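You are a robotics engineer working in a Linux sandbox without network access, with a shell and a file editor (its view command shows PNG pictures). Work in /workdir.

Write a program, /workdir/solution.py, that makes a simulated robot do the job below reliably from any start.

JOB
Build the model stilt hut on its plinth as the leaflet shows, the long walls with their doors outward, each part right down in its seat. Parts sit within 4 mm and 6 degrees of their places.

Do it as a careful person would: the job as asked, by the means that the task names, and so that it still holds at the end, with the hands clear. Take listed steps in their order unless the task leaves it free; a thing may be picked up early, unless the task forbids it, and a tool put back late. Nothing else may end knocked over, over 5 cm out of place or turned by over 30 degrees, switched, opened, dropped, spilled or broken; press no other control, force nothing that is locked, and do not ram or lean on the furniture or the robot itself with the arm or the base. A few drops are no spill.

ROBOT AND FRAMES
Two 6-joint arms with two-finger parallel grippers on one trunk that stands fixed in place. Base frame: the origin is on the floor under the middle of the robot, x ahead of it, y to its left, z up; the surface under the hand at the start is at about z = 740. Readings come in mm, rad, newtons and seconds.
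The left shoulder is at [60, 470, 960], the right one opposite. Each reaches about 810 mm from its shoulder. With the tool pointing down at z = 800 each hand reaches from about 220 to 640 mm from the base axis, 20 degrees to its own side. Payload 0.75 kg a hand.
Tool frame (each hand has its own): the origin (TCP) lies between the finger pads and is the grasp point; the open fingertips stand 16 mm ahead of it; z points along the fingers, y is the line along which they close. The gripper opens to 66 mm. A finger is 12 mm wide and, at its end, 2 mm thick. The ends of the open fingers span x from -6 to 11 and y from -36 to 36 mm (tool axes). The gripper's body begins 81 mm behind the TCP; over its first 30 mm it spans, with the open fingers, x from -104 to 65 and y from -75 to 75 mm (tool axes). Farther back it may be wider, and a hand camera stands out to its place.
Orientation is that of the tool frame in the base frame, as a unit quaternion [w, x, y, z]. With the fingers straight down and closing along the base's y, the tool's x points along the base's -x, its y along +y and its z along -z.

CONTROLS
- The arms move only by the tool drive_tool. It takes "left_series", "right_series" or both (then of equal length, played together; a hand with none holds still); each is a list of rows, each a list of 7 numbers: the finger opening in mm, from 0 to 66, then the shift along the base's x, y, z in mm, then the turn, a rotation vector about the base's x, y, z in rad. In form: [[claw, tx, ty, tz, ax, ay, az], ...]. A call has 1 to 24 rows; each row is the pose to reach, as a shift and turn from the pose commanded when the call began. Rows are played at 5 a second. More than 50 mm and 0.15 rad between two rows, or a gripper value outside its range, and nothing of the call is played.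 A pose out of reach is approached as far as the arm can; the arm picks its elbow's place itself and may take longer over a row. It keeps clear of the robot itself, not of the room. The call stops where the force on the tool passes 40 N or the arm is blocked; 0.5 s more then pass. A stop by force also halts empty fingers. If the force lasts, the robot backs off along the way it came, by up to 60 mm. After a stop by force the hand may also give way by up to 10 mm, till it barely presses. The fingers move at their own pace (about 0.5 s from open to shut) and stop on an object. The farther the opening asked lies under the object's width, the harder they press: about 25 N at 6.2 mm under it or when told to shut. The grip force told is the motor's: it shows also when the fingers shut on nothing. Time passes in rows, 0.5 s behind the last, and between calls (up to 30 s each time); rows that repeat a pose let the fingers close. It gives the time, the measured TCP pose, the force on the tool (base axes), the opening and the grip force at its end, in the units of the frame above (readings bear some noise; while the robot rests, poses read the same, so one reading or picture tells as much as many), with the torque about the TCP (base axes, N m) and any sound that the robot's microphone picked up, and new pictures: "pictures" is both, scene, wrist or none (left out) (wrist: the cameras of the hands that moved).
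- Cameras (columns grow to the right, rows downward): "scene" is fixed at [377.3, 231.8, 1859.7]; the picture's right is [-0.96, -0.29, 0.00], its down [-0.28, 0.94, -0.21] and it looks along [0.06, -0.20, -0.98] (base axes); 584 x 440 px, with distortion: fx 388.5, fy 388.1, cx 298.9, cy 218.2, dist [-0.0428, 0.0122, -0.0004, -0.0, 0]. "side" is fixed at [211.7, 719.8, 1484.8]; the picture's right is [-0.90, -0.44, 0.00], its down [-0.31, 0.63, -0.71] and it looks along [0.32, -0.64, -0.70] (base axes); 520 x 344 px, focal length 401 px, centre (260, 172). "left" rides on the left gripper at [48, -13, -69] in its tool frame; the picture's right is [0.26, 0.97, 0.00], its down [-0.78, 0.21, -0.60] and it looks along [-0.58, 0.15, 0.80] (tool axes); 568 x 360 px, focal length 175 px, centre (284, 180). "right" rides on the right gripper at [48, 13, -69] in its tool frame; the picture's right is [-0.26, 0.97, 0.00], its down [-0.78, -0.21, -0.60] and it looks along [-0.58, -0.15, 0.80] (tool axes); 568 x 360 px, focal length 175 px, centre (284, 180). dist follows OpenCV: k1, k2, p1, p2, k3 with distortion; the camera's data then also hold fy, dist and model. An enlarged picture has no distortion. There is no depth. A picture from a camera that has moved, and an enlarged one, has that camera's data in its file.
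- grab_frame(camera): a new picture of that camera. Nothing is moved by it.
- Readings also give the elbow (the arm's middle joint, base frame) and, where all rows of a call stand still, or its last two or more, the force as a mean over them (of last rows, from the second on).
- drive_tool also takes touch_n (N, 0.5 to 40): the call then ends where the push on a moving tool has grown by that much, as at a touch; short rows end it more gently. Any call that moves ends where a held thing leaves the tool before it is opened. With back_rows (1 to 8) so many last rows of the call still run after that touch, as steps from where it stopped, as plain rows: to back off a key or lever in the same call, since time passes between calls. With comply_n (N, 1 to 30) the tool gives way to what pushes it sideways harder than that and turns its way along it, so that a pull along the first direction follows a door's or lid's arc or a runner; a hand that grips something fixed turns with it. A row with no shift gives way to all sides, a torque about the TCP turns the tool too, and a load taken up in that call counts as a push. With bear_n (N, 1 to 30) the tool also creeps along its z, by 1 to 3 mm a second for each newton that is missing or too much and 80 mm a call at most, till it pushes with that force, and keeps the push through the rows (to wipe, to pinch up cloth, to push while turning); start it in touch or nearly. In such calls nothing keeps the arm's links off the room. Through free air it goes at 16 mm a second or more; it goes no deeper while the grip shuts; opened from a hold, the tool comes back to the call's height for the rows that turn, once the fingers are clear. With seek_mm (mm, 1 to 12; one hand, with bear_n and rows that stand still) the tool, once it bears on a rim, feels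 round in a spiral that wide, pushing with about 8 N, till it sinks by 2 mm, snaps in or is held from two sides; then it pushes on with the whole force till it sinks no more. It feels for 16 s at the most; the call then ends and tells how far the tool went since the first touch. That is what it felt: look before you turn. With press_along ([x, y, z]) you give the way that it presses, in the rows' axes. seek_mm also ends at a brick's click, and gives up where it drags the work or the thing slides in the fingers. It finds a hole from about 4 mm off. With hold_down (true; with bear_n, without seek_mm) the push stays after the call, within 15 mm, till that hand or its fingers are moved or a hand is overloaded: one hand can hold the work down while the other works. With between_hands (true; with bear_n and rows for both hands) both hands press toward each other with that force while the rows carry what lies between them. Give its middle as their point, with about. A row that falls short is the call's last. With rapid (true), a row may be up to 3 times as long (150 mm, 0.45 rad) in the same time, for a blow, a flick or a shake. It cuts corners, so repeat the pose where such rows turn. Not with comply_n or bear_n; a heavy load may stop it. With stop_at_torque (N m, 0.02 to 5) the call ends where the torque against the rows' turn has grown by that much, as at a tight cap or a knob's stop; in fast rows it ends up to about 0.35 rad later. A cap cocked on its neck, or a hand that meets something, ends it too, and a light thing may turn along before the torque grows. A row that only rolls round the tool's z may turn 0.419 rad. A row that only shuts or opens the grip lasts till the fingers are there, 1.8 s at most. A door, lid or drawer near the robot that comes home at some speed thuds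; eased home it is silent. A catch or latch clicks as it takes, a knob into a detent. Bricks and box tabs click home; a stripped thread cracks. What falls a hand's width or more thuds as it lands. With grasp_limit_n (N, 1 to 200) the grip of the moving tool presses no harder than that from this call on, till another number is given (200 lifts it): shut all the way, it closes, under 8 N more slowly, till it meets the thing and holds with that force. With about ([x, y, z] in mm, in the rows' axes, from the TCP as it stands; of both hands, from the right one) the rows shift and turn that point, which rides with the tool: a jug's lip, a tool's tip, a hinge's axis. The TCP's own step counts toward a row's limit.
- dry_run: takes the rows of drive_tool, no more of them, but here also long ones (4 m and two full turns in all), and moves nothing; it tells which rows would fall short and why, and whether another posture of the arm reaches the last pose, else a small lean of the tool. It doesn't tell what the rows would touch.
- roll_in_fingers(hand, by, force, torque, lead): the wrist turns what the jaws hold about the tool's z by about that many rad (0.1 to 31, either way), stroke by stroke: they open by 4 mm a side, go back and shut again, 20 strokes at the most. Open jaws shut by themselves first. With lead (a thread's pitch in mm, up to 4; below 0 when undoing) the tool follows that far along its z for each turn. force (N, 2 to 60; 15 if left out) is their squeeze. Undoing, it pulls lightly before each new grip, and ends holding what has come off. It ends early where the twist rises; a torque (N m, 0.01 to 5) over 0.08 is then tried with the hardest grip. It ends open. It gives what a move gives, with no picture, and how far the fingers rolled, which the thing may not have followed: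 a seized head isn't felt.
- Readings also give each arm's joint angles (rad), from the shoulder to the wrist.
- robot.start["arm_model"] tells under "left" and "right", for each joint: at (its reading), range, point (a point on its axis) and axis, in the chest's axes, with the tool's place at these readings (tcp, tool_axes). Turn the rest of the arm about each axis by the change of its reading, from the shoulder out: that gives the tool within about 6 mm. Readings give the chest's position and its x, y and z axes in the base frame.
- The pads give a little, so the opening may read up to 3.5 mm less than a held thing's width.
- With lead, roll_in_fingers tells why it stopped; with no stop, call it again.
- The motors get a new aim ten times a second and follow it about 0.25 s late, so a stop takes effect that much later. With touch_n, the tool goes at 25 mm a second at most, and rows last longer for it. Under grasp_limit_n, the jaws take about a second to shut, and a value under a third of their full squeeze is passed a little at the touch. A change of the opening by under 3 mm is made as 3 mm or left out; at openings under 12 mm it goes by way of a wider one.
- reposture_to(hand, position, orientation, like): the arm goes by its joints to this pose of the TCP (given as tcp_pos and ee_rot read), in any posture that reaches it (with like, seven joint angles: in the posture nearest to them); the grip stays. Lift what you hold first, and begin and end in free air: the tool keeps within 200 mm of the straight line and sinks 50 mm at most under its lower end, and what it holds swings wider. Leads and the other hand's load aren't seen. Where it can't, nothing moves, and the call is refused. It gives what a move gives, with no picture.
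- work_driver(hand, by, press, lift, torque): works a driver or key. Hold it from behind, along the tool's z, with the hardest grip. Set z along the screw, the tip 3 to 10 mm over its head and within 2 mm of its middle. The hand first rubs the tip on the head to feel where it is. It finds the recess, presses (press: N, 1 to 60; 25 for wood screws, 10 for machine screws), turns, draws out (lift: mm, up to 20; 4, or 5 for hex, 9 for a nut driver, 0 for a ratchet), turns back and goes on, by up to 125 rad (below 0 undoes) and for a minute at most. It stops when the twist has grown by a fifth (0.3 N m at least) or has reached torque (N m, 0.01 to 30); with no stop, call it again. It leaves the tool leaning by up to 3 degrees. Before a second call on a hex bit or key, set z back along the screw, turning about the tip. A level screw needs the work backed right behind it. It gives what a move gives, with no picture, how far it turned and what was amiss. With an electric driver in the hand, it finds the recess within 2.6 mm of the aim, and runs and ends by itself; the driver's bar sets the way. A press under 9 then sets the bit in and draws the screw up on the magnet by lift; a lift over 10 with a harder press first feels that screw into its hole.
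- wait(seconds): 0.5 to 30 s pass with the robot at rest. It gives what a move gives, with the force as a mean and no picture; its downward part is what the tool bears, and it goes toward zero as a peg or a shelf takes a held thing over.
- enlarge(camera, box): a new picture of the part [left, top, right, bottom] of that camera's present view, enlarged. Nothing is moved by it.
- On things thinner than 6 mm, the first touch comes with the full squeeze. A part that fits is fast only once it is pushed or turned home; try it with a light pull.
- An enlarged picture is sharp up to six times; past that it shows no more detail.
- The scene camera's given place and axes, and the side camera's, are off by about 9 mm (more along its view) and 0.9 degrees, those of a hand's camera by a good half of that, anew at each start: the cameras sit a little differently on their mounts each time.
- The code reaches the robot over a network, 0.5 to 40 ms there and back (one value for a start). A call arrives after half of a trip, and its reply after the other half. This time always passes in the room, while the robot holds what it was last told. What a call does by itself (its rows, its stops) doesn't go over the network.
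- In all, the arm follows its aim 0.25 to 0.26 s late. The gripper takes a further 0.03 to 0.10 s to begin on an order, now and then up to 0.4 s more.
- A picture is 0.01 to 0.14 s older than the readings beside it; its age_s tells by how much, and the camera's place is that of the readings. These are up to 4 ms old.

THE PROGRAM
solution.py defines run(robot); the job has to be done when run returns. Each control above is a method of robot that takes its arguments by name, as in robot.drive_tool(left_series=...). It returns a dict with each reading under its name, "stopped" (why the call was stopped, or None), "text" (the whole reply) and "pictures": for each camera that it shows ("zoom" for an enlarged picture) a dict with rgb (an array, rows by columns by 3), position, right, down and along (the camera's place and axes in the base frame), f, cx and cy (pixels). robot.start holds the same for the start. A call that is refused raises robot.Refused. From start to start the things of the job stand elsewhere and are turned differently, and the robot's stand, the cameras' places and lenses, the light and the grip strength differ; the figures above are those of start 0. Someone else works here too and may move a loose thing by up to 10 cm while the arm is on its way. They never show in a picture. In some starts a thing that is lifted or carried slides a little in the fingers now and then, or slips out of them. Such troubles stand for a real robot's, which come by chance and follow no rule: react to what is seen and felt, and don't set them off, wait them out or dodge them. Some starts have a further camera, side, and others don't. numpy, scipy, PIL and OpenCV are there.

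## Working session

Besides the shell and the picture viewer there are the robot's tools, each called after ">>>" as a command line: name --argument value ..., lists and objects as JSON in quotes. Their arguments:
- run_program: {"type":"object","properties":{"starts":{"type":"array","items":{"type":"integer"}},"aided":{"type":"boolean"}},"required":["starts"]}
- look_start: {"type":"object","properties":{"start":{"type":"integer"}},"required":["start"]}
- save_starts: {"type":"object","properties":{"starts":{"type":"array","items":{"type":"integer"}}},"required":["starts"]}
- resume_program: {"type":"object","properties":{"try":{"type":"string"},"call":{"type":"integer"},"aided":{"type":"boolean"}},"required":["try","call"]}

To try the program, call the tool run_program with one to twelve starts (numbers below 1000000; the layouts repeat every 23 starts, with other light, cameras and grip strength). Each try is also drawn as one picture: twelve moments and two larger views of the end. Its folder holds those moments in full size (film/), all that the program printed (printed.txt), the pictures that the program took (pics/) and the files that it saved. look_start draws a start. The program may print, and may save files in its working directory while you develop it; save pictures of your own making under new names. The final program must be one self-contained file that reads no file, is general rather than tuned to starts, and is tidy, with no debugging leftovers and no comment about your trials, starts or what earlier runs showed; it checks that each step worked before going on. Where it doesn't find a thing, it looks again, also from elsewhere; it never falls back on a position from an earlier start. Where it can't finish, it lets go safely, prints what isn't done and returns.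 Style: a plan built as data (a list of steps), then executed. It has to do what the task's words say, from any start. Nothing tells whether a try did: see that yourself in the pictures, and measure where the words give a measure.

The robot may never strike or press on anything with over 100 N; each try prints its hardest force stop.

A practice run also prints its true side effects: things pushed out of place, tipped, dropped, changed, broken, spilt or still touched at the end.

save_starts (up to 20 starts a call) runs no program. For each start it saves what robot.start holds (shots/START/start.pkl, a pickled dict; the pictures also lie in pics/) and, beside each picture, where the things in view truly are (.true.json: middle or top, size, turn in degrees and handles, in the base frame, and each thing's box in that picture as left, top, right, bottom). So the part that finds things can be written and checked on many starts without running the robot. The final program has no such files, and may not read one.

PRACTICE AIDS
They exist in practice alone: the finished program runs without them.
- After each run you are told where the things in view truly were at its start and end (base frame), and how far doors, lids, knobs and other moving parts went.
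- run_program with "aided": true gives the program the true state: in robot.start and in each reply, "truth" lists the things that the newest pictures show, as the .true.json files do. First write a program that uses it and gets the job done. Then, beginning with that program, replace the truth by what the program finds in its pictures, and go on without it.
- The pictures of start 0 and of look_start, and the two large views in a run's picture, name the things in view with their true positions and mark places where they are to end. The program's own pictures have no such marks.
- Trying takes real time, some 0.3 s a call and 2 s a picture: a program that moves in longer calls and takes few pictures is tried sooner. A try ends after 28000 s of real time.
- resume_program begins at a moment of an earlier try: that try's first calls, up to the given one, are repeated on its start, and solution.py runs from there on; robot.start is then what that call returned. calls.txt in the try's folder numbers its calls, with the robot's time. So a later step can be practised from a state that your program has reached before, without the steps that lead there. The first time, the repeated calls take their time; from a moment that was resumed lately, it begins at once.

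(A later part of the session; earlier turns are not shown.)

>>> run_program --starts '[184,185,186,187,188,190,192,196,197,203,205,206]'

```text
start 184: the program ran to its end; ended at 1474 s after 1386 calls; force stops 0; side effects: none; picture: runs/075_start184/film.png
truly, at the start (base frame, mm): hut plinth middle [528.0, 5.0, 755.0], turned -97.0 degrees; dark stilt middle [375.0, 269.0, 782.0], turned -91.0 degrees; dark stilt middle [375.0, 223.0, 782.0], turned -91.0 degrees; dark stilt middle [374.0, 177.0, 782.0], turned -91.0 degrees; dark stilt middle [373.0, 131.0, 782.0], turned -91.0 degrees; dark beam middle [488.0, 178.0, 754.0], turned -97.0 degrees; deck board middle [517.0, 262.0, 747.0], turned -4.0 degrees; long wall middle [375.0, -175.0, 768.0], turned 78.0 degrees; white end wall middle [498.0, -164.0, 764.0], turned -135.0 degrees; roof half middle [602.0, -194.0, 762.0], turned -87.0 degrees; white railing middle [689.0, -417.0, 756.0], turned 160.0 degrees; dark beam middle [360.0, -12.0, 754.0], turned 170.0 degrees; deck board middle [592.0, 413.0, 747.0], turned 15.0 degrees; long wall middle [428.0, -211.0, 768.0], turned -101.0 degrees; white end wall middle [607.0, -291.0, 764.0], turned 130.0 degrees; roof half middle [709.0, -295.0, 762.0], turned 72.0 degrees
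truly, at the end (base frame, mm): hut plinth middle [502.0, 34.0, 755.0], turned -98.0 degrees; dark stilt middle [578.0, 70.0, 784.0], turned -24.0 degrees; dark stilt middle [566.0, -13.0, 784.0], turned -24.0 degrees; dark stilt middle [495.0, 83.0, 784.0], turned 5.0 degrees; dark stilt middle [482.0, -1.0, 784.0], turned -21.0 degrees; dark beam middle [524.0, -7.0, 826.0], turned -98.0 degrees; deck board middle [502.0, 39.0, 833.0], turned -98.0 degrees; long wall middle [557.0, 32.0, 862.0], turned 82.0 degrees; white end wall middle [537.0, 77.0, 858.0], turned 82.0 degrees; roof half middle [535.0, 64.0, 906.0], turned -98.0 degrees; white railing middle [519.0, -43.0, 850.0], turned 82.0 degrees; dark beam middle [536.0, 77.0, 826.0], turned -98.0 degrees; deck board middle [559.0, 31.0, 833.0], turned -98.0 degrees; long wall middle [504.0, 39.0, 862.0], turned -98.0 degrees; white end wall middle [525.0, -6.0, 858.0], turned -98.0 degrees; roof half middle [527.0, 7.0, 906.0], turned -98.0 degrees
seat part 11 (end): the left end wall isn't right in its seat
seat part 11 (end): the back long wall isn't right in its seat

start 185: the program ran to its end; ended at 1355 s after 1290 calls; force stops 0; side effects: none; picture: runs/075_start185/film.png
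truly, at the start (base frame, mm): hut plinth middle [474.0, -74.0, 755.0], turned 84.0 degrees; dark stilt middle [354.0, 222.0, 782.0], turned -85.0 degrees; dark stilt middle [358.0, 176.0, 782.0], turned -85.0 degrees; dark stilt middle [362.0, 130.0, 782.0], turned -85.0 degrees; dark stilt middle [367.0, 84.0, 782.0], turned -85.0 degrees; dark beam middle [546.0, 82.0, 754.0], turned -81.0 degrees; deck board middle [595.0, 226.0, 747.0], turned -12.0 degrees; long wall middle [369.0, -323.0, 768.0], turned -83.0 degrees; white end wall middle [469.0, -247.0, 764.0], turned 37.0 degrees; roof half middle [563.0, -248.0, 762.0], turned -100.0 degrees; white railing middle [509.0, -507.0, 756.0], turned 44.0 degrees; dark beam middle [504.0, 139.0, 754.0], turned -90.0 degrees; deck board middle [526.0, 335.0, 747.0], turned 0.0 degrees; long wall middle [424.0, -301.0, 768.0], turned -89.0 degrees; white end wall middle [534.0, -327.0, 764.0], turned -136.0 degrees; roof half middle [671.0, -361.0, 762.0], turned -177.0 degrees
truly, at the end (base frame, mm): hut plinth middle [435.0, -84.0, 755.0], turned 86.0 degrees; dark stilt middle [368.0, -43.0, 784.0], turned -3.0 degrees; dark stilt middle [362.0, -126.0, 784.0], turned 176.0 degrees; dark stilt middle [446.0, -132.0, 784.0], turned -171.0 degrees; dark stilt middle [452.0, -48.0, 784.0], turned -138.0 degrees; dark beam middle [405.0, -129.0, 826.0], turned -94.0 degrees; deck board middle [379.0, -85.0, 833.0], turned -94.0 degrees; long wall middle [381.0, -85.0, 862.0], turned -94.0 degrees; white end wall middle [411.0, -45.0, 858.0], turned -94.0 degrees; roof half middle [410.0, -58.0, 906.0], turned -94.0 degrees; white railing middle [413.0, -8.0, 850.0], turned 86.0 degrees; dark beam middle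 [410.0, -45.0, 826.0], turned -94.0 degrees; deck board middle [436.0, -89.0, 833.0], turned -94.0 degrees; long wall middle [434.0, -88.0, 862.0], turned 87.0 degrees; white end wall middle [405.0, -129.0, 858.0], turned -94.0 degrees; roof half middle [406.0, -115.0, 906.0], turned -94.0 degrees
seat part 19 (flag): the flagpole isn't right in its seat

start 186: the program ran to its end; ended at 1422 s after 1342 calls; force stops 0; side effects: none; picture: runs/075_start186/film.png
truly, at the start (base frame, mm): hut plinth middle [572.0, 59.0, 755.0], turned -90.0 degrees; dark stilt middle [389.0, 329.0, 782.0], turned -88.0 degrees; dark stilt middle [391.0, 283.0, 782.0], turned -88.0 degrees; dark stilt middle [392.0, 237.0, 782.0], turned -88.0 degrees; dark stilt middle [394.0, 191.0, 782.0], turned -88.0 degrees; dark beam middle [559.0, 208.0, 754.0], turned -85.0 degrees; deck board middle [771.0, 350.0, 747.0], turned 0.0 degrees; long wall middle [412.0, -161.0, 768.0], turned -110.0 degrees; white end wall middle [554.0, -108.0, 764.0], turned -13.0 degrees; roof half middle [466.0, -381.0, 762.0], turned 6.0 degrees; white railing middle [509.0, -253.0, 756.0], turned -125.0 degrees; dark beam middle [484.0, 310.0, 754.0], turned 43.0 degrees; deck board middle [552.0, 489.0, 747.0], turned 125.0 degrees; long wall middle [514.0, -170.0, 768.0], turned -5.0 degrees; white end wall middle [644.0, -187.0, 764.0], turned 30.0 degrees; roof half middle [730.0, -301.0, 762.0], turned 0.0 degrees
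truly, at the end (base frame, mm): hut plinth middle [533.0, 53.0, 755.0], turned -86.0 degrees; dark stilt middle [515.0, 99.0, 784.0], turned 0.0 degrees; dark stilt middle [521.0, 15.0, 784.0], turned 170.0 degrees; dark stilt middle [599.0, 105.0, 784.0], turned 170.0 degrees; dark stilt middle [605.0, 21.0, 784.0], turned -165.0 degrees; dark beam middle [563.0, 17.0, 826.0], turned -86.0 degrees; deck board middle [532.0, 57.0, 833.0], turned -86.0 degrees; long wall middle [587.0, 61.0, 862.0], turned 94.0 degrees; white end wall middle [564.0, 17.0, 858.0], turned -86.0 degrees; roof half middle [559.0, 87.0, 906.0], turned 94.0 degrees; white railing middle [566.0, -20.0, 850.0], turned -87.0 degrees; dark beam middle [557.0, 101.0, 826.0], turned -86.0 degrees; deck board middle [589.0, 61.0, 833.0], turned 94.0 degrees; long wall middle [534.0, 57.0, 862.0], turned -86.0 degrees; white end wall middle [557.0, 101.0, 858.0], turned 94.0 degrees; roof half middle [563.0, 30.0, 906.0], turned 94.0 degrees

start 187: the program ran to its end; ended at 1134 s after 1073 calls; force stops 0; side effects: none; picture: runs/075_start187/film.png
truly, at the start (base frame, mm): hut plinth middle [469.0, -38.0, 755.0], turned -88.0 degrees; dark stilt middle [329.0, 251.0, 782.0], turned -89.0 degrees; dark stilt middle [330.0, 205.0, 782.0], turned -89.0 degrees; dark stilt middle [331.0, 159.0, 782.0], turned -89.0 degrees; dark stilt middle [332.0, 113.0, 782.0], turned -89.0 degrees; dark beam middle [469.0, 227.0, 754.0], turned 90.0 degrees; deck board middle [630.0, 312.0, 747.0], turned 18.0 degrees; long wall middle [295.0, -250.0, 768.0], turned -68.0 degrees; white end wall middle [514.0, -228.0, 764.0], turned -112.0 degrees; roof half middle [287.0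, -75.0, 762.0], turned -20.0 degrees; white railing middle [419.0, -314.0, 756.0], turned -66.0 degrees; dark beam middle [272.0, 209.0, 754.0], turned -174.0 degrees; deck board middle [420.0, 366.0, 747.0], turned 84.0 degrees; long wall middle [396.0, -230.0, 768.0], turned -16.0 degrees; white end wall middle [581.0, -276.0, 764.0], turned -105.0 degrees; roof half middle [438.0, -412.0, 762.0], turned -51.0 degrees
truly, at the end (base frame, mm): hut plinth middle [469.0, -38.0, 755.0], turned -88.0 degrees; dark stilt middle [453.0, 8.0, 784.0], turned -33.0 degrees; dark stilt middle [456.0, -76.0, 784.0], turned 168.0 degrees; dark stilt middle [537.0, 12.0, 784.0], turned -166.0 degrees; dark stilt middle [540.0, -72.0, 784.0], turned -118.0 degrees; dark beam middle [495.0, 10.0, 826.0], turned 92.0 degrees; deck board middle [468.0, -33.0, 833.0], turned -88.0 degrees; long wall middle [470.0, -33.0, 862.0], turned -88.0 degrees; white end wall middle [499.0, -74.0, 858.0], turned -88.0 degrees; roof half middle [496.0, -4.0, 906.0], turned -88.0 degrees; white railing middle [500.0, -111.0, 850.0], turned 92.0 degrees; dark beam middle [499.0, -74.0, 826.0], turned 92.0 degrees; deck board middle [525.0, -31.0, 833.0], turned 92.0 degrees; long wall middle [524.0, -31.0, 862.0], turned 92.0 degrees; white end wall middle [496.0, 10.0, 858.0], turned -89.0 degrees; roof half middle [498.0, -61.0, 906.0], turned 92.0 degrees
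seat part 17 (boat): there is no room to set the stairs down as it is held

start 188: the program ran to its end; ended at 1171 s after 1104 calls; force stops 0; side effects: none; picture: runs/075_start188/film.png
truly, at the start (base frame, mm): hut plinth middle [522.0, 49.0, 755.0], turned -85.0 degrees; dark stilt middle [347.0, 284.0, 782.0], turned -94.0 degrees; dark stilt middle [344.0, 238.0, 782.0], turned -94.0 degrees; dark stilt middle [341.0, 192.0, 782.0], turned -94.0 degrees; dark stilt middle [338.0, 146.0, 782.0], turned -94.0 degrees; dark beam middle [562.0, 225.0, 754.0], turned 75.0 degrees; deck board middle [496.0, 537.0, 747.0], turned 170.0 degrees; long wall middle [390.0, -206.0, 768.0], turned 89.0 degrees; white end wall middle [365.0, -49.0, 764.0], turned -156.0 degrees; roof half middle [581.0, -177.0, 762.0], turned 93.0 degrees; white railing middle [326.0, -232.0, 756.0], turned -19.0 degrees; dark beam middle [694.0, 356.0, 754.0], turned 132.0 degrees; deck board middle [481.0, 399.0, 747.0], turned -5.0 degrees; long wall middle [427.0, -170.0, 768.0], turned -87.0 degrees; white end wall middle [476.0, -260.0, 764.0], turned 26.0 degrees; roof half middle [613.0, -284.0, 762.0], turned -95.0 degrees
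truly, at the end (base frame, mm): hut plinth middle [522.0, 49.0, 755.0], turned -85.0 degrees; dark stilt middle [503.0, 95.0, 784.0], turned 154.0 degrees; dark stilt middle [511.0, 11.0, 784.0], turned 172.0 degrees; dark stilt middle [587.0, 102.0, 784.0], turned -175.0 degrees; dark stilt middle [594.0, 19.0, 784.0], turned -145.0 degrees; dark beam middle [545.0, 98.0, 826.0], turned 95.0 degrees; deck board middle [578.0, 59.0, 833.0], turned 95.0 degrees; long wall middle [576.0, 59.0, 862.0], turned 95.0 degrees; white end wall middle [553.0, 15.0, 858.0], turned 95.0 degrees; roof half middle [552.0, 28.0, 906.0], turned 95.0 degrees; white railing middle [543.0, 135.0, 850.0], turned -85.0 degrees; dark beam middle [553.0, 15.0, 826.0], turned 95.0 degrees; deck board middle [521.0, 54.0, 833.0], turned 95.0 degrees; long wall middle [523.0, 54.0, 862.0], turned -85.0 degrees; white end wall middle [546.0, 99.0, 858.0], turned -84.0 degrees; roof half middle [547.0, 85.0, 906.0], turned -85.0 degrees
seat part 18 (stairs): the boat isn't where it was

start 190: the program ran to its end; ended at 1202 s after 1158 calls; force stops 0; side effects: none; picture: runs/075_start190/film.png
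truly, at the start (base frame, mm): hut plinth middle [541.0, -27.0, 755.0], turned -93.0 degrees; dark stilt middle [375.0, 240.0, 782.0], turned -91.0 degrees; dark stilt middle [375.0, 194.0, 782.0], turned -91.0 degrees; dark stilt middle [374.0, 148.0, 782.0], turned -91.0 degrees; dark stilt middle [374.0, 102.0, 782.0], turned -91.0 degrees; dark beam middle [352.0, 5.0, 754.0], turned 54.0 degrees; deck board middle [734.0, 264.0, 747.0], turned -21.0 degrees; long wall middle [356.0, -218.0, 768.0], turned -101.0 degrees; white end wall middle [510.0, -187.0, 764.0], turned -129.0 degrees; roof half middle [610.0, -200.0, 762.0], turned -90.0 degrees; white railing middle [593.0, -435.0, 756.0], turned -166.0 degrees; dark beam middle [483.0, 204.0, 754.0], turned 167.0 degrees; deck board middle [490.0, 446.0, 747.0], turned -58.0 degrees; long wall middle [414.0, -233.0, 768.0], turned -95.0 degrees; white end wall middle [539.0, -273.0, 764.0], turned -75.0 degrees; roof half middle [473.0, -478.0, 762.0], turned -178.0 degrees
truly, at the end (base frame, mm): hut plinth middle [503.0, -36.0, 755.0], turned -85.0 degrees; dark stilt middle [484.0, 9.0, 784.0], turned 171.0 degrees; dark stilt middle [492.0, -74.0, 784.0], turned -174.0 degrees; dark stilt middle [568.0, 17.0, 784.0], turned -163.0 degrees; dark stilt middle [576.0, -67.0, 784.0], turned -132.0 degrees; dark beam middle [534.0, -70.0, 826.0], turned 95.0 degrees; deck board middle [502.0, -31.0, 833.0], turned -85.0 degrees; long wall middle [557.0, -27.0, 862.0], turned 95.0 degrees; white end wall middle [527.0, 13.0, 858.0], turned -85.0 degrees; roof half middle [528.0, 0.0, 906.0], turned -86.0 degrees; white railing middle [523.0, 50.0, 850.0], turned -86.0 degrees; dark beam middle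 [527.0, 13.0, 826.0], turned -85.0 degrees; deck board middle [559.0, -26.0, 833.0], turned -85.0 degrees; long wall middle [504.0, -30.0, 862.0], turned -85.0 degrees; white end wall middle [534.0, -71.0, 858.0], turned -86.0 degrees; roof half middle [532.0, -57.0, 906.0], turned -86.0 degrees

start 192: the program ran to its end; ended at 1566 s after 1458 calls; force stops 0; side effects: none; picture: runs/075_start192/film.png
truly, at the start (base frame, mm): hut plinth middle [542.0, -121.0, 755.0], turned -91.0 degrees; dark stilt middle [362.0, 184.0, 782.0], turned -90.0 degrees; dark stilt middle [361.0, 138.0, 782.0], turned -90.0 degrees; dark stilt middle [361.0, 92.0, 782.0], turned -90.0 degrees; dark stilt middle [361.0, 46.0, 782.0], turned -90.0 degrees; dark beam middle [366.0, -123.0, 754.0], turned 34.0 degrees; deck board middle [608.0, 194.0, 747.0], turned 178.0 degrees; long wall middle [346.0, -334.0, 768.0], turned -66.0 degrees; white end wall middle [491.0, -269.0, 764.0], turned -54.0 degrees; roof half middle [523.0, -476.0, 762.0], turned -118.0 degrees; white railing middle [343.0, -422.0, 756.0], turned 95.0 degrees; dark beam middle [468.0, 40.0, 754.0], turned -111.0 degrees; deck board middle [560.0, 352.0, 747.0], turned 151.0 degrees; long wall middle [404.0, -296.0, 768.0], turned -94.0 degrees; white end wall middle [560.0, -289.0, 764.0], turned 28.0 degrees; roof half middle [711.0, -394.0, 762.0], turned -137.0 degrees
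truly, at the end (base frame, mm): hut plinth middle [542.0, -121.0, 755.0], turned -91.0 degrees; dark stilt middle [527.0, -157.0, 784.0], turned 179.0 degrees; dark stilt middle [529.0, -73.0, 784.0], turned -77.0 degrees; dark stilt middle [611.0, -159.0, 784.0], turned -123.0 degrees; dark stilt middle [613.0, -75.0, 784.0], turned -169.0 degrees; dark beam middle [571.0, -74.0, 826.0], turned -91.0 degrees; deck board middle [599.0, -116.0, 833.0], turned -91.0 degrees; long wall middle [597.0, -116.0, 862.0], turned 89.0 degrees; white end wall middle [569.0, -158.0, 858.0], turned -91.0 degrees; roof half middle [571.0, -87.0, 906.0], turned 89.0 degrees; white railing middle [571.0, -37.0, 850.0], turned -91.0 degrees; dark beam middle [569.0, -158.0, 826.0], turned -91.0 degrees; deck board middle [542.0, -115.0, 833.0], turned 89.0 degrees; long wall middle [543.0, -115.0, 862.0], turned -91.0 degrees; white end wall middle [571.0, -74.0, 858.0], turned -91.0 degrees; roof half middle [570.0, -144.0, 906.0], turned -90.0 degrees
seat part 19 (flag): the flag doesn't sit in the fingers as it should
inspect the hut: the flagpole isn't right in its seat
inspect the hut: the flagpole isn't right in its seat

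start 196: the program ran to its end; ended at 1209 s after 1170 calls; force stops 0; side effects: none; picture: runs/075_start196/film.png
truly, at the start (base frame, mm): hut plinth middle [540.0, -84.0, 755.0], turned 1.0 degrees; dark stilt middle [368.0, 144.0, 782.0], turned -87.0 degrees; dark stilt middle [371.0, 98.0, 782.0], turned -87.0 degrees; dark stilt middle [373.0, 52.0, 782.0], turned -87.0 degrees; dark stilt middle [376.0, 6.0, 782.0], turned -87.0 degrees; dark beam middle [580.0, 89.0, 754.0], turned -85.0 degrees; deck board middle [627.0, 348.0, 747.0], turned 51.0 degrees; long wall middle [340.0, -229.0, 768.0], turned 105.0 degrees; white end wall middle [472.0, -254.0, 764.0], turned 24.0 degrees; roof half middle [590.0, -245.0, 762.0], turned -90.0 degrees; white railing middle [446.0, -429.0, 756.0], turned 78.0 degrees; dark beam middle [486.0, 232.0, 754.0], turned 142.0 degrees; deck board middle [383.0, 404.0, 747.0], turned -144.0 degrees; long wall middle [393.0, -228.0, 768.0], turned -84.0 degrees; white end wall middle [552.0, -345.0, 764.0], turned -161.0 degrees; roof half middle [574.0, -454.0, 762.0], turned -7.0 degrees
truly, at the end (base frame, mm): hut plinth middle [521.0, -47.0, 755.0], turned -7.0 degrees; dark stilt middle [565.0, 18.0, 784.0], turned -20.0 degrees; dark stilt middle [482.0, 28.0, 784.0], turned -18.0 degrees; dark stilt middle [472.0, -56.0, 784.0], turned -81.0 degrees; dark stilt middle [556.0, -65.0, 784.0], turned -64.0 degrees; dark beam middle [478.0, -14.0, 826.0], turned 174.0 degrees; deck board middle [516.0, -47.0, 833.0], turned -6.0 degrees; long wall middle [523.0, 8.0, 862.0], turned 174.0 degrees; white end wall middle [561.0, -23.0, 858.0], turned -7.0 degrees; roof half middle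 [492.0, -15.0, 906.0], turned 174.0 degrees; white railing middle [441.0, -10.0, 850.0], turned -6.0 degrees; dark beam middle [561.0, -23.0, 826.0], turned 174.0 degrees; deck board middle [523.0, 10.0, 833.0], turned -6.0 degrees; long wall middle [517.0, -45.0, 862.0], turned -7.0 degrees; white end wall middle [478.0, -13.0, 858.0], turned -6.0 degrees; roof half middle [548.0, -22.0, 906.0], turned -7.0 degrees

start 197: the program ran to its end; ended at 2879 s after 1708 calls; force stops 0; side effects: none; picture: runs/075_start197/film.png
truly, at the start (base frame, mm): hut plinth middle [548.0, -25.0, 755.0], turned -91.0 degrees; dark stilt middle [385.0, 241.0, 782.0], turned -88.0 degrees; dark stilt middle [387.0, 195.0, 782.0], turned -88.0 degrees; dark stilt middle [389.0, 150.0, 782.0], turned -88.0 degrees; dark stilt middle [390.0, 104.0, 782.0], turned -88.0 degrees; dark beam middle [466.0, 344.0, 754.0], turned -7.0 degrees; deck board middle [529.0, 201.0, 747.0], turned -19.0 degrees; long wall middle [327.0, -198.0, 768.0], turned -127.0 degrees; white end wall middle [400.0, -69.0, 764.0], turned -111.0 degrees; roof half middle [600.0, -227.0, 762.0], turned -98.0 degrees; white railing middle [376.0, -437.0, 756.0], turned -95.0 degrees; dark beam middle [319.0, -11.0, 754.0], turned -173.0 degrees; deck board middle [596.0, 433.0, 747.0], turned -167.0 degrees; long wall middle [410.0, -230.0, 768.0], turned -81.0 degrees; white end wall middle [507.0, -317.0, 764.0], turned -144.0 degrees; roof half middle [632.0, -340.0, 762.0], turned 87.0 degrees
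truly, at the end (base frame, mm): 
seat part 16 (roof): the roof doesn't sit in the fingers as it should
seat part 16 (roof): the right roof half isn't right in its seat
seat part 16 (roof): the right railing isn't right in its seat
seat part 16 (roof): the left railing isn't right in its seat
seat part 16 (roof): the right end wall isn't right in its seat
seat part 16 (roof): the left end wall isn't right in its seat
seat part 16 (roof): the back long wall isn't right in its seat
seat part 16 (roof): the front long wall isn't right in its seat
seat part 16 (roof): the back deck board isn't right in its seat
gave up seat part 16 (roof)

start 203: the program ran to its end; ended at 1858 s after 1677 calls; force stops 0; side effects: none; picture: runs/075_start203/film.png
truly, at the start (base frame, mm): hut plinth middle [546.0, -132.0, 755.0], turned 97.0 degrees; dark stilt middle [365.0, 89.0, 782.0], turned -100.0 degrees; dark stilt middle [357.0, 43.0, 782.0], turned -100.0 degrees; dark stilt middle [349.0, -2.0, 782.0], turned -100.0 degrees; dark stilt middle [342.0, -47.0, 782.0], turned -100.0 degrees; dark beam middle [477.0, 31.0, 754.0], turned 100.0 degrees; deck board middle [510.0, 170.0, 747.0], turned 10.0 degrees; long wall middle [340.0, -301.0, 768.0], turned 129.0 degrees; white end wall middle [529.0, -301.0, 764.0], turned -34.0 degrees; roof half middle [610.0, -300.0, 762.0], turned -90.0 degrees; white railing middle [382.0, -424.0, 756.0], turned -97.0 degrees; dark beam middle [490.0, 79.0, 754.0], turned -88.0 degrees; deck board middle [575.0, 352.0, 747.0], turned 15.0 degrees; long wall middle [441.0, -324.0, 768.0], turned -88.0 degrees; white end wall middle [498.0, -362.0, 764.0], turned -99.0 degrees; roof half middle [596.0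, -407.0, 762.0], turned 89.0 degrees
truly, at the end (base frame, mm): hut plinth middle [528.0, -156.0, 755.0], turned 107.0 degrees; dark stilt middle [475.0, -221.0, 784.0], turned -28.0 degrees; dark stilt middle [451.0, -140.0, 784.0], turned -60.0 degrees; dark stilt middle [531.0, -116.0, 784.0], turned -88.0 degrees; dark stilt middle [556.0, -197.0, 784.0], turned 51.0 degrees; dark beam middle [516.0, -209.0, 826.0], turned -73.0 degrees; deck board middle [476.0, -177.0, 833.0], turned -74.0 degrees; long wall middle [478.0, -176.0, 862.0], turned -73.0 degrees; white end wall middle [491.0, -129.0, 858.0], turned -74.0 degrees; roof half middle [512.0, -196.0, 906.0], turned 107.0 degrees; white railing middle [526.0, -244.0, 850.0], turned -73.0 degrees; dark beam middle [491.0, -128.0, 826.0], turned 107.0 degrees; deck board middle [531.0, -160.0, 833.0], turned -74.0 degrees; long wall middle [529.0, -161.0, 862.0], turned 107.0 degrees; white end wall middle [515.0, -209.0, 858.0], turned -74.0 degrees; roof half middle [496.0, -142.0, 906.0], turned 107.0 degrees
seat part 3 (stilt): the stilt doesn't sit in the fingers as it should
seat part 9 (wall): the wall has slipped out of the fingers
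seat part 16 (roof): the roof has slipped out of the fingers

start 205: the program ran to its end; ended at 1403 s after 1281 calls; force stops 0; side effects: none; picture: runs/075_start205/film.png
truly, at the start (base frame, mm): hut plinth middle [577.0, 30.0, 755.0], turned -90.0 degrees; dark stilt middle [457.0, 326.0, 782.0], turned -90.0 degrees; dark stilt middle [457.0, 280.0, 782.0], turned -90.0 degrees; dark stilt middle [457.0, 234.0, 782.0], turned -90.0 degrees; dark stilt middle [457.0, 188.0, 782.0], turned -90.0 degrees; dark beam middle [376.0, 65.0, 754.0], turned -17.0 degrees; deck board middle [734.0, 392.0, 747.0], turned 138.0 degrees; long wall middle [408.0, -228.0, 768.0], turned -76.0 degrees; white end wall middle [639.0, -171.0, 764.0], turned 33.0 degrees; roof half middle [587.0, -403.0, 762.0], turned -62.0 degrees; white railing middle [354.0, -118.0, 756.0], turned 9.0 degrees; dark beam middle [569.0, 318.0, 754.0], turned 69.0 degrees; deck board middle [504.0, 468.0, 747.0], turned 25.0 degrees; long wall middle [498.0, -160.0, 768.0], turned -91.0 degrees; white end wall middle [573.0, -246.0, 764.0], turned -120.0 degrees; roof half middle [690.0, -241.0, 762.0], turned -90.0 degrees
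truly, at the end (base frame, mm): hut plinth middle [538.0, 38.0, 755.0], turned -88.0 degrees; dark stilt middle [609.0, 3.0, 784.0], turned -45.0 degrees; dark stilt middle [606.0, 87.0, 784.0], turned -15.0 degrees; dark stilt middle [522.0, 85.0, 784.0], turned -163.0 degrees; dark stilt middle [525.0, 0.0, 784.0], turned -165.0 degrees; dark beam middle [567.0, 2.0, 826.0], turned 92.0 degrees; deck board middle [537.0, 43.0, 833.0], turned 92.0 degrees; long wall middle [593.0, 45.0, 862.0], turned 92.0 degrees; white end wall middle [564.0, 86.0, 858.0], turned 92.0 degrees; roof half middle [567.0, 15.0, 906.0], turned -88.0 degrees; white railing middle [569.0, -35.0, 850.0], turned -89.0 degrees; dark beam middle [565.0, 86.0, 826.0], turned 92.0 degrees; deck board middle [594.0, 45.0, 833.0], turned -88.0 degrees; long wall middle [539.0, 43.0, 862.0], turned -88.0 degrees; white end wall middle [568.0, 2.0, 858.0], turned -88.0 degrees; roof half middle [565.0, 72.0, 906.0], turned -88.0 degrees

start 206: the program ran to its end; ended at 1451 s after 1372 calls; force stops 0; side effects: none; picture: runs/075_start206/film.png
truly, at the start (base frame, mm): hut plinth middle [581.0, -11.0, 755.0], turned -105.0 degrees; dark stilt middle [393.0, 280.0, 782.0], turned -92.0 degrees; dark stilt middle [391.0, 234.0, 782.0], turned -92.0 degrees; dark stilt middle [390.0, 188.0, 782.0], turned -92.0 degrees; dark stilt middle [388.0, 143.0, 782.0], turned -92.0 degrees; dark beam middle [551.0, 153.0, 754.0], turned -95.0 degrees; deck board middle [583.0, 291.0, 747.0], turned 180.0 degrees; long wall middle [385.0, -215.0, 768.0], turned -76.0 degrees; white end wall middle [561.0, -172.0, 764.0], turned -108.0 degrees; roof half middle [395.0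, 54.0, 762.0], turned 161.0 degrees; white railing middle [408.0, -346.0, 756.0], turned 111.0 degrees; dark beam middle [531.0, 210.0, 754.0], turned -81.0 degrees; deck board middle [569.0, 415.0, 747.0], turned 29.0 degrees; long wall middle [462.0, -222.0, 768.0], turned -93.0 degrees; white end wall middle [423.0, -114.0, 764.0], turned 28.0 degrees; roof half middle [670.0, -325.0, 762.0], turned 89.0 degrees
truly, at the end (base frame, mm): hut plinth middle [543.0, 5.0, 755.0], turned -103.0 degrees; dark stilt middle [621.0, 35.0, 784.0], turned -28.0 degrees; dark stilt middle [520.0, -28.0, 784.0], turned -180.0 degrees; dark stilt middle [539.0, 54.0, 784.0], turned -178.0 degrees; dark stilt middle [603.0, -47.0, 784.0], turned -119.0 degrees; dark beam middle [580.0, 45.0, 826.0], turned -103.0 degrees; deck board middle [599.0, -2.0, 833.0], turned 77.0 degrees; long wall middle [597.0, -2.0, 862.0], turned 77.0 degrees; white end wall middle [562.0, -37.0, 858.0], turned -103.0 degrees; roof half middle [578.0, 32.0, 906.0], turned -103.0 degrees; white railing middle [589.0, 81.0, 850.0], turned 77.0 degrees; dark beam middle [562.0, -37.0, 826.0], turned -103.0 degrees; deck board middle [543.0, 10.0, 833.0], turned -103.0 degrees; long wall middle [545.0, 10.0, 862.0], turned -103.0 degrees; white end wall middle [580.0, 45.0, 858.0], turned 78.0 degrees; roof half middle [566.0, -23.0, 906.0], turned 77.0 degrees
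```

```bash
cd /workdir; for r in $(ls -d runs/075*); do echo $r $(grep -c "^== " $r/log.txt) $(tail -1 $r/calls.txt | cut -c1-20); grep "TROUBLE\|^! call\|RIGHT\|RAKE\|Traceback" $r/log.txt | cut -c1-130 | head -12; done
```

```text
runs/075_start184 39 1386 1474.4 s drive_
TROUBLE the left end wall isn't right in its seat
TROUBLE the back long wall isn't right in its seat
runs/075_start185 37 1290 1355.2 s drive_
TROUBLE the flagpole isn't right in its seat
runs/075_start186 37 1342 1422.4 s drive_
runs/075_start187 32 1073 1133.9 s drive_
TROUBLE there is no room to set the stairs down as it is held
runs/075_start188 32 1104 1171.2 s drive_
TROUBLE the boat isn't where it was
runs/075_start190 31 1158 1202.1 s drive_
runs/075_start192 45 1458 1565.7 s drive_
TROUBLE the flag doesn't sit in the fingers as it should
TROUBLE the flagpole isn't right in its seat
TROUBLE the flagpole isn't right in its seat
runs/075_start196 30 1170 1209.4 s drive_
runs/075_start197 109 1708 2879.2 s drive_
TROUBLE the roof doesn't sit in the fingers as it should
! call 898 drive_tool None | right joints allow a turn about the tool's z of: [5.061, -1.047] / heard: thud, thud
TROUBLE the right roof half isn't right in its seat
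TROUBLE the right railing isn't right in its seat
== RIGHT right cost 1.21 [-1.85  9.76 -0.  ] [-24.33  55.14  39.79]
TROUBLE the left railing isn't right in its seat
TROUBLE the right end wall isn't right in its seat
TROUBLE the left end wall isn't right in its seat
TROUBLE the back long wall isn't right in its seat
TROUBLE the front long wall isn't right in its seat
TROUBLE the back deck board isn't right in its seat
TROUBLE gave up
runs/075_start203 47 1677 1857.7 s drive_
TROUBLE the stilt doesn't sit in the fingers as it should
! call 908 drive_tool 'stopped in row 6 (right hand): the held thing left the tool; the commanded pose is now the measured one' | 
TROUBLE the wall has slipped out of the fingers
== RAKE wall right cost 9.2 [-64.35  53.99   0.  ]
! call 1352 drive_tool 'stopped in row 9 (right hand): the held thing left the tool; the commanded pose is now the measured one' |
TROUBLE the roof has slipped out of the fingers
runs/075_start205 37 1281 1402.8 s drive_
runs/075_start206 38 1372 1451.1 s drive_
```

```bash
cd /workdir; awk '/^STEP 20/{f=1} /TROUBLE the right roof/{f=0} f' runs/075_start197/log.txt | grep -v "^  alone" | cut -c1-175 | tail -75
```

```text
  each [('wall', True, 0.48, 76)]
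  look roof [  0.89 469.96] vote 0.85 all [  0.76 557.2 ] bias [ 1.14 -0.29 -0.63  0.16 -0.14  0.24] sd [0.09 0.08 0.05 0.15 0.14 0.14]
  in hand [-0.19 -0.47 -0.06 -0.27  0.42 -0.33]
  rests 0.95 seen [[0.5, -0.2, 0.6], [-0.1, -0.2, 0.9]] least 0.0 lift 0.0
  #115 look t1271
  each []
  look roof [  0.83 326.52] vote 0.92 all [  0.75 424.32] bias [ 0.67 -0.21 -0.68 -0.01 -0.16  0.13] sd [0.42 0.44 0.44 0.46 0.48 0.45]
  seated 0.83 [ 0.48  0.13  0.64 -0.46 -0.13 -0.44]
STEP 21 rt_16_(roof) call 867
== left roof half right cost 4.37 tilt 51.0 at [-4.96  0.   50.88]   t 917.7
  #116 look t1279
  each []
  look roof [  0.94 311.16] vote 0.97 all [0. 0.] bias [ 0.41 -0.65 -0.13 -0.01 -0.08  0.01] sd [0.95 0.94 0.05 0.05 0.05 0.32]
  hover 0.91 8.83
  hover 0.78 1.94
  hover 0.66 -1.06
  #117 look t1281
  each []
  look roof [  0.93 324.6 ] vote 0.97 all [0. 0.] bias [ 0.34 -0.68  0.14 -0.07  0.12  0.08] sd [0.95 0.94 0.05 0.05 0.05 0.33]
  hover 0.94 2.54
  hover 0.77 0.36
  lower 4.36 [1.1  0.36 5.39] [-0.48 -0.13  0.09] [-8.8  0.7  3.5] None
  lower 1.36 [1.56 0.21 3.11] [-0.58 -0.49  0.18] [-11.4   0.1   3.6] None
  lower -0.14 [ 0.97 -0.44 -0.81] [-0.83 -0.18 -0.22] [ 4.1 -0.3  0.7] None
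  gripped 13.0 13.6 [ 0.48 -0.63  0.62  0.01  0.01  0.  ]
  #118 look t1292
  each []
  look roof [  0.84 431.28] vote 0.96 all [  0.92 113.04] bias [-0.43  0.29 -0.35  0.   -0.04  0.03] sd [0.1  0.07 0.08 0.08 0.15 0.11]
  in hand [ 0.75  0.1  -0.03  0.03 -0.55  0.09]
  hover 5.21 28.54
  hover 8.54 18.86
  hover 10.5 10.4
  hover 7.3 9.37
  #119 look t1307
  each [('roof', True, 0.35, 177), ('wall', True, 0.59, 96)]
  look roof [  0.29 373.12] vote 0.73 all [  0.49 334.  ] bias [-0.43  0.29 -0.35  0.   -0.04  0.03] sd [0.28 0.14 0.18 0.14 0.31 0.17]
  in hand [ 0.75  0.1  -0.03  0.03 -0.55  0.09]
TROUBLE the roof doesn't sit in the fingers as it should
! call 898 drive_tool None | right joints allow a turn about the tool's z of: [5.061, -1.047] / heard: thud, thud
  #120 look t1334
  each [('plinth', False, 0.52, 247)]
  look roof [  0.37 483.96] vote 0.97 all [  0.5  261.28] bias [0. 0. 0. 0. 0. 0.] sd [0.25 0.16 0.17 0.16 0.31 0.21]
  in hand [ 0.75  0.1  -0.03  0.03 -0.55  0.09]
  lower 23.81 [ 3.02 -2.03 26.28] [ 0.36 -0.12 -0.7 ] [-5.2 -4.3  7.4] None
  lower 20.81 [ 2.27 -1.36 20.06] [ 1.03  0.09 -0.15] [-2.9 -1.4  3.2] None
  lower 16.96 [ 1.42 -2.89 16.29] [ 0.08 -0.02  0.13] [-0.3 -1.6  3.2] None
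  lower 13.29 [ 0.53 -1.08 11.19] [0.82 0.12 0.08] [-1.7 -0.1  4.1] None
  lower 8.11 [1.1  0.32 9.63] [ 1.33 -0.35  0.33] [-6.4 -0.6  7.2] None
  lower 5.11 [1.43 1.21 9.23] [ 1.6  -0.28  0.13] [-7.1 -3.3 12.1] None
  lower 2.11 [1.9  1.96 9.06] [ 1.9  -0.17 -0.08] [-7.7 -2.8 16. ] None
  plinth 1.19 [ 0.55  1.31 -0.74  0.15 -0.    0.04]
  gone roof [ 493.21 -212.5   740.  ] 0.65
roof [(1.71, 560, -316, 765, 173, 'T'), (1.7, 563, -317, 763, 174, 'T'), (1.68, 557, -317, 758, 165, 'T')]
  #121 review t1379
== examine roof [ 562.37 -316.43  786.79]
  #122 look t1387
  each [('plinth', False, 0.58, 163)]
  look roof [  0.9  316.48] vote 0.96 all [  0.58 163.48] bias [ 0.74 -0.39 -0.33 -0.12  0.07  0.02] sd [0.97 0.97 1.05 0.61 0.38 0.28]
== suspect right roof half
  #123 look t1392
  each [('wall', True, 0.29, 112), ('wall', True, 0.08, 245), ('railing', True, 0.13, 10), ('railing', True, 0.13, 59), ('end', True, 0.32, 64)]
  look roof [  0.44 299.16] vote -0.76 all [  0.39 740.6 ] bias [0. 0. 0. 0. 0. 0.] sd [0.42 0.37 0.72 0.32 0.55 0.42]
  seated 0.0 [0. 0. 0. 0. 0. 0.]
  #124 look t1397
  each [('wall', True, 0.26, 81), ('wall', True, 0.2, 65), ('railing', True, 0.2, 33), ('end', True, 0.24, 27), ('end', True, 0.0, 32)]
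  look roof [  0.36 449.24] vote -0.84 all [  0.55 487.88] bias [0. 0. 0. 0. 0. 0.] sd [0.37 0.41 0.64 0.27 0.34 0.25]
  seated 0.0 [0. 0. 0. 0. 0. 0.]
  #125 look t1399
  each [('wall', True, 0.3, 95), ('wall', True, 0.21, 69), ('railing', True, 0.22, 33), ('end', True, 0.29, 27), ('end', True, 0.0, 32)]
  look roof [  0.31 472.96] vote -0.84 all [  0.55 505.8 ] bias [0. 0. 0. 0. 0. 0.] sd [0.37 0.41 0.66 0.29 0.34 0.26]
  seated 0.0 [0. 0. 0. 0. 0. 0.]
  #126 look t1405
  each [('wall', True, 0.19, 173), ('wall', True, 0.08, 159), ('railing', True, 0.18, 37), ('end', True, 0.27, 63)]
  look roof [  0.32 249.96] vote -0.84 all [  0.37 632.12] bias [0. 0. 0. 0. 0. 0.] sd [0.59 0.39 1.07 0.75 0.79 0.51]
  seated 0.0 [0. 0. 0. 0. 0. 0.]
```

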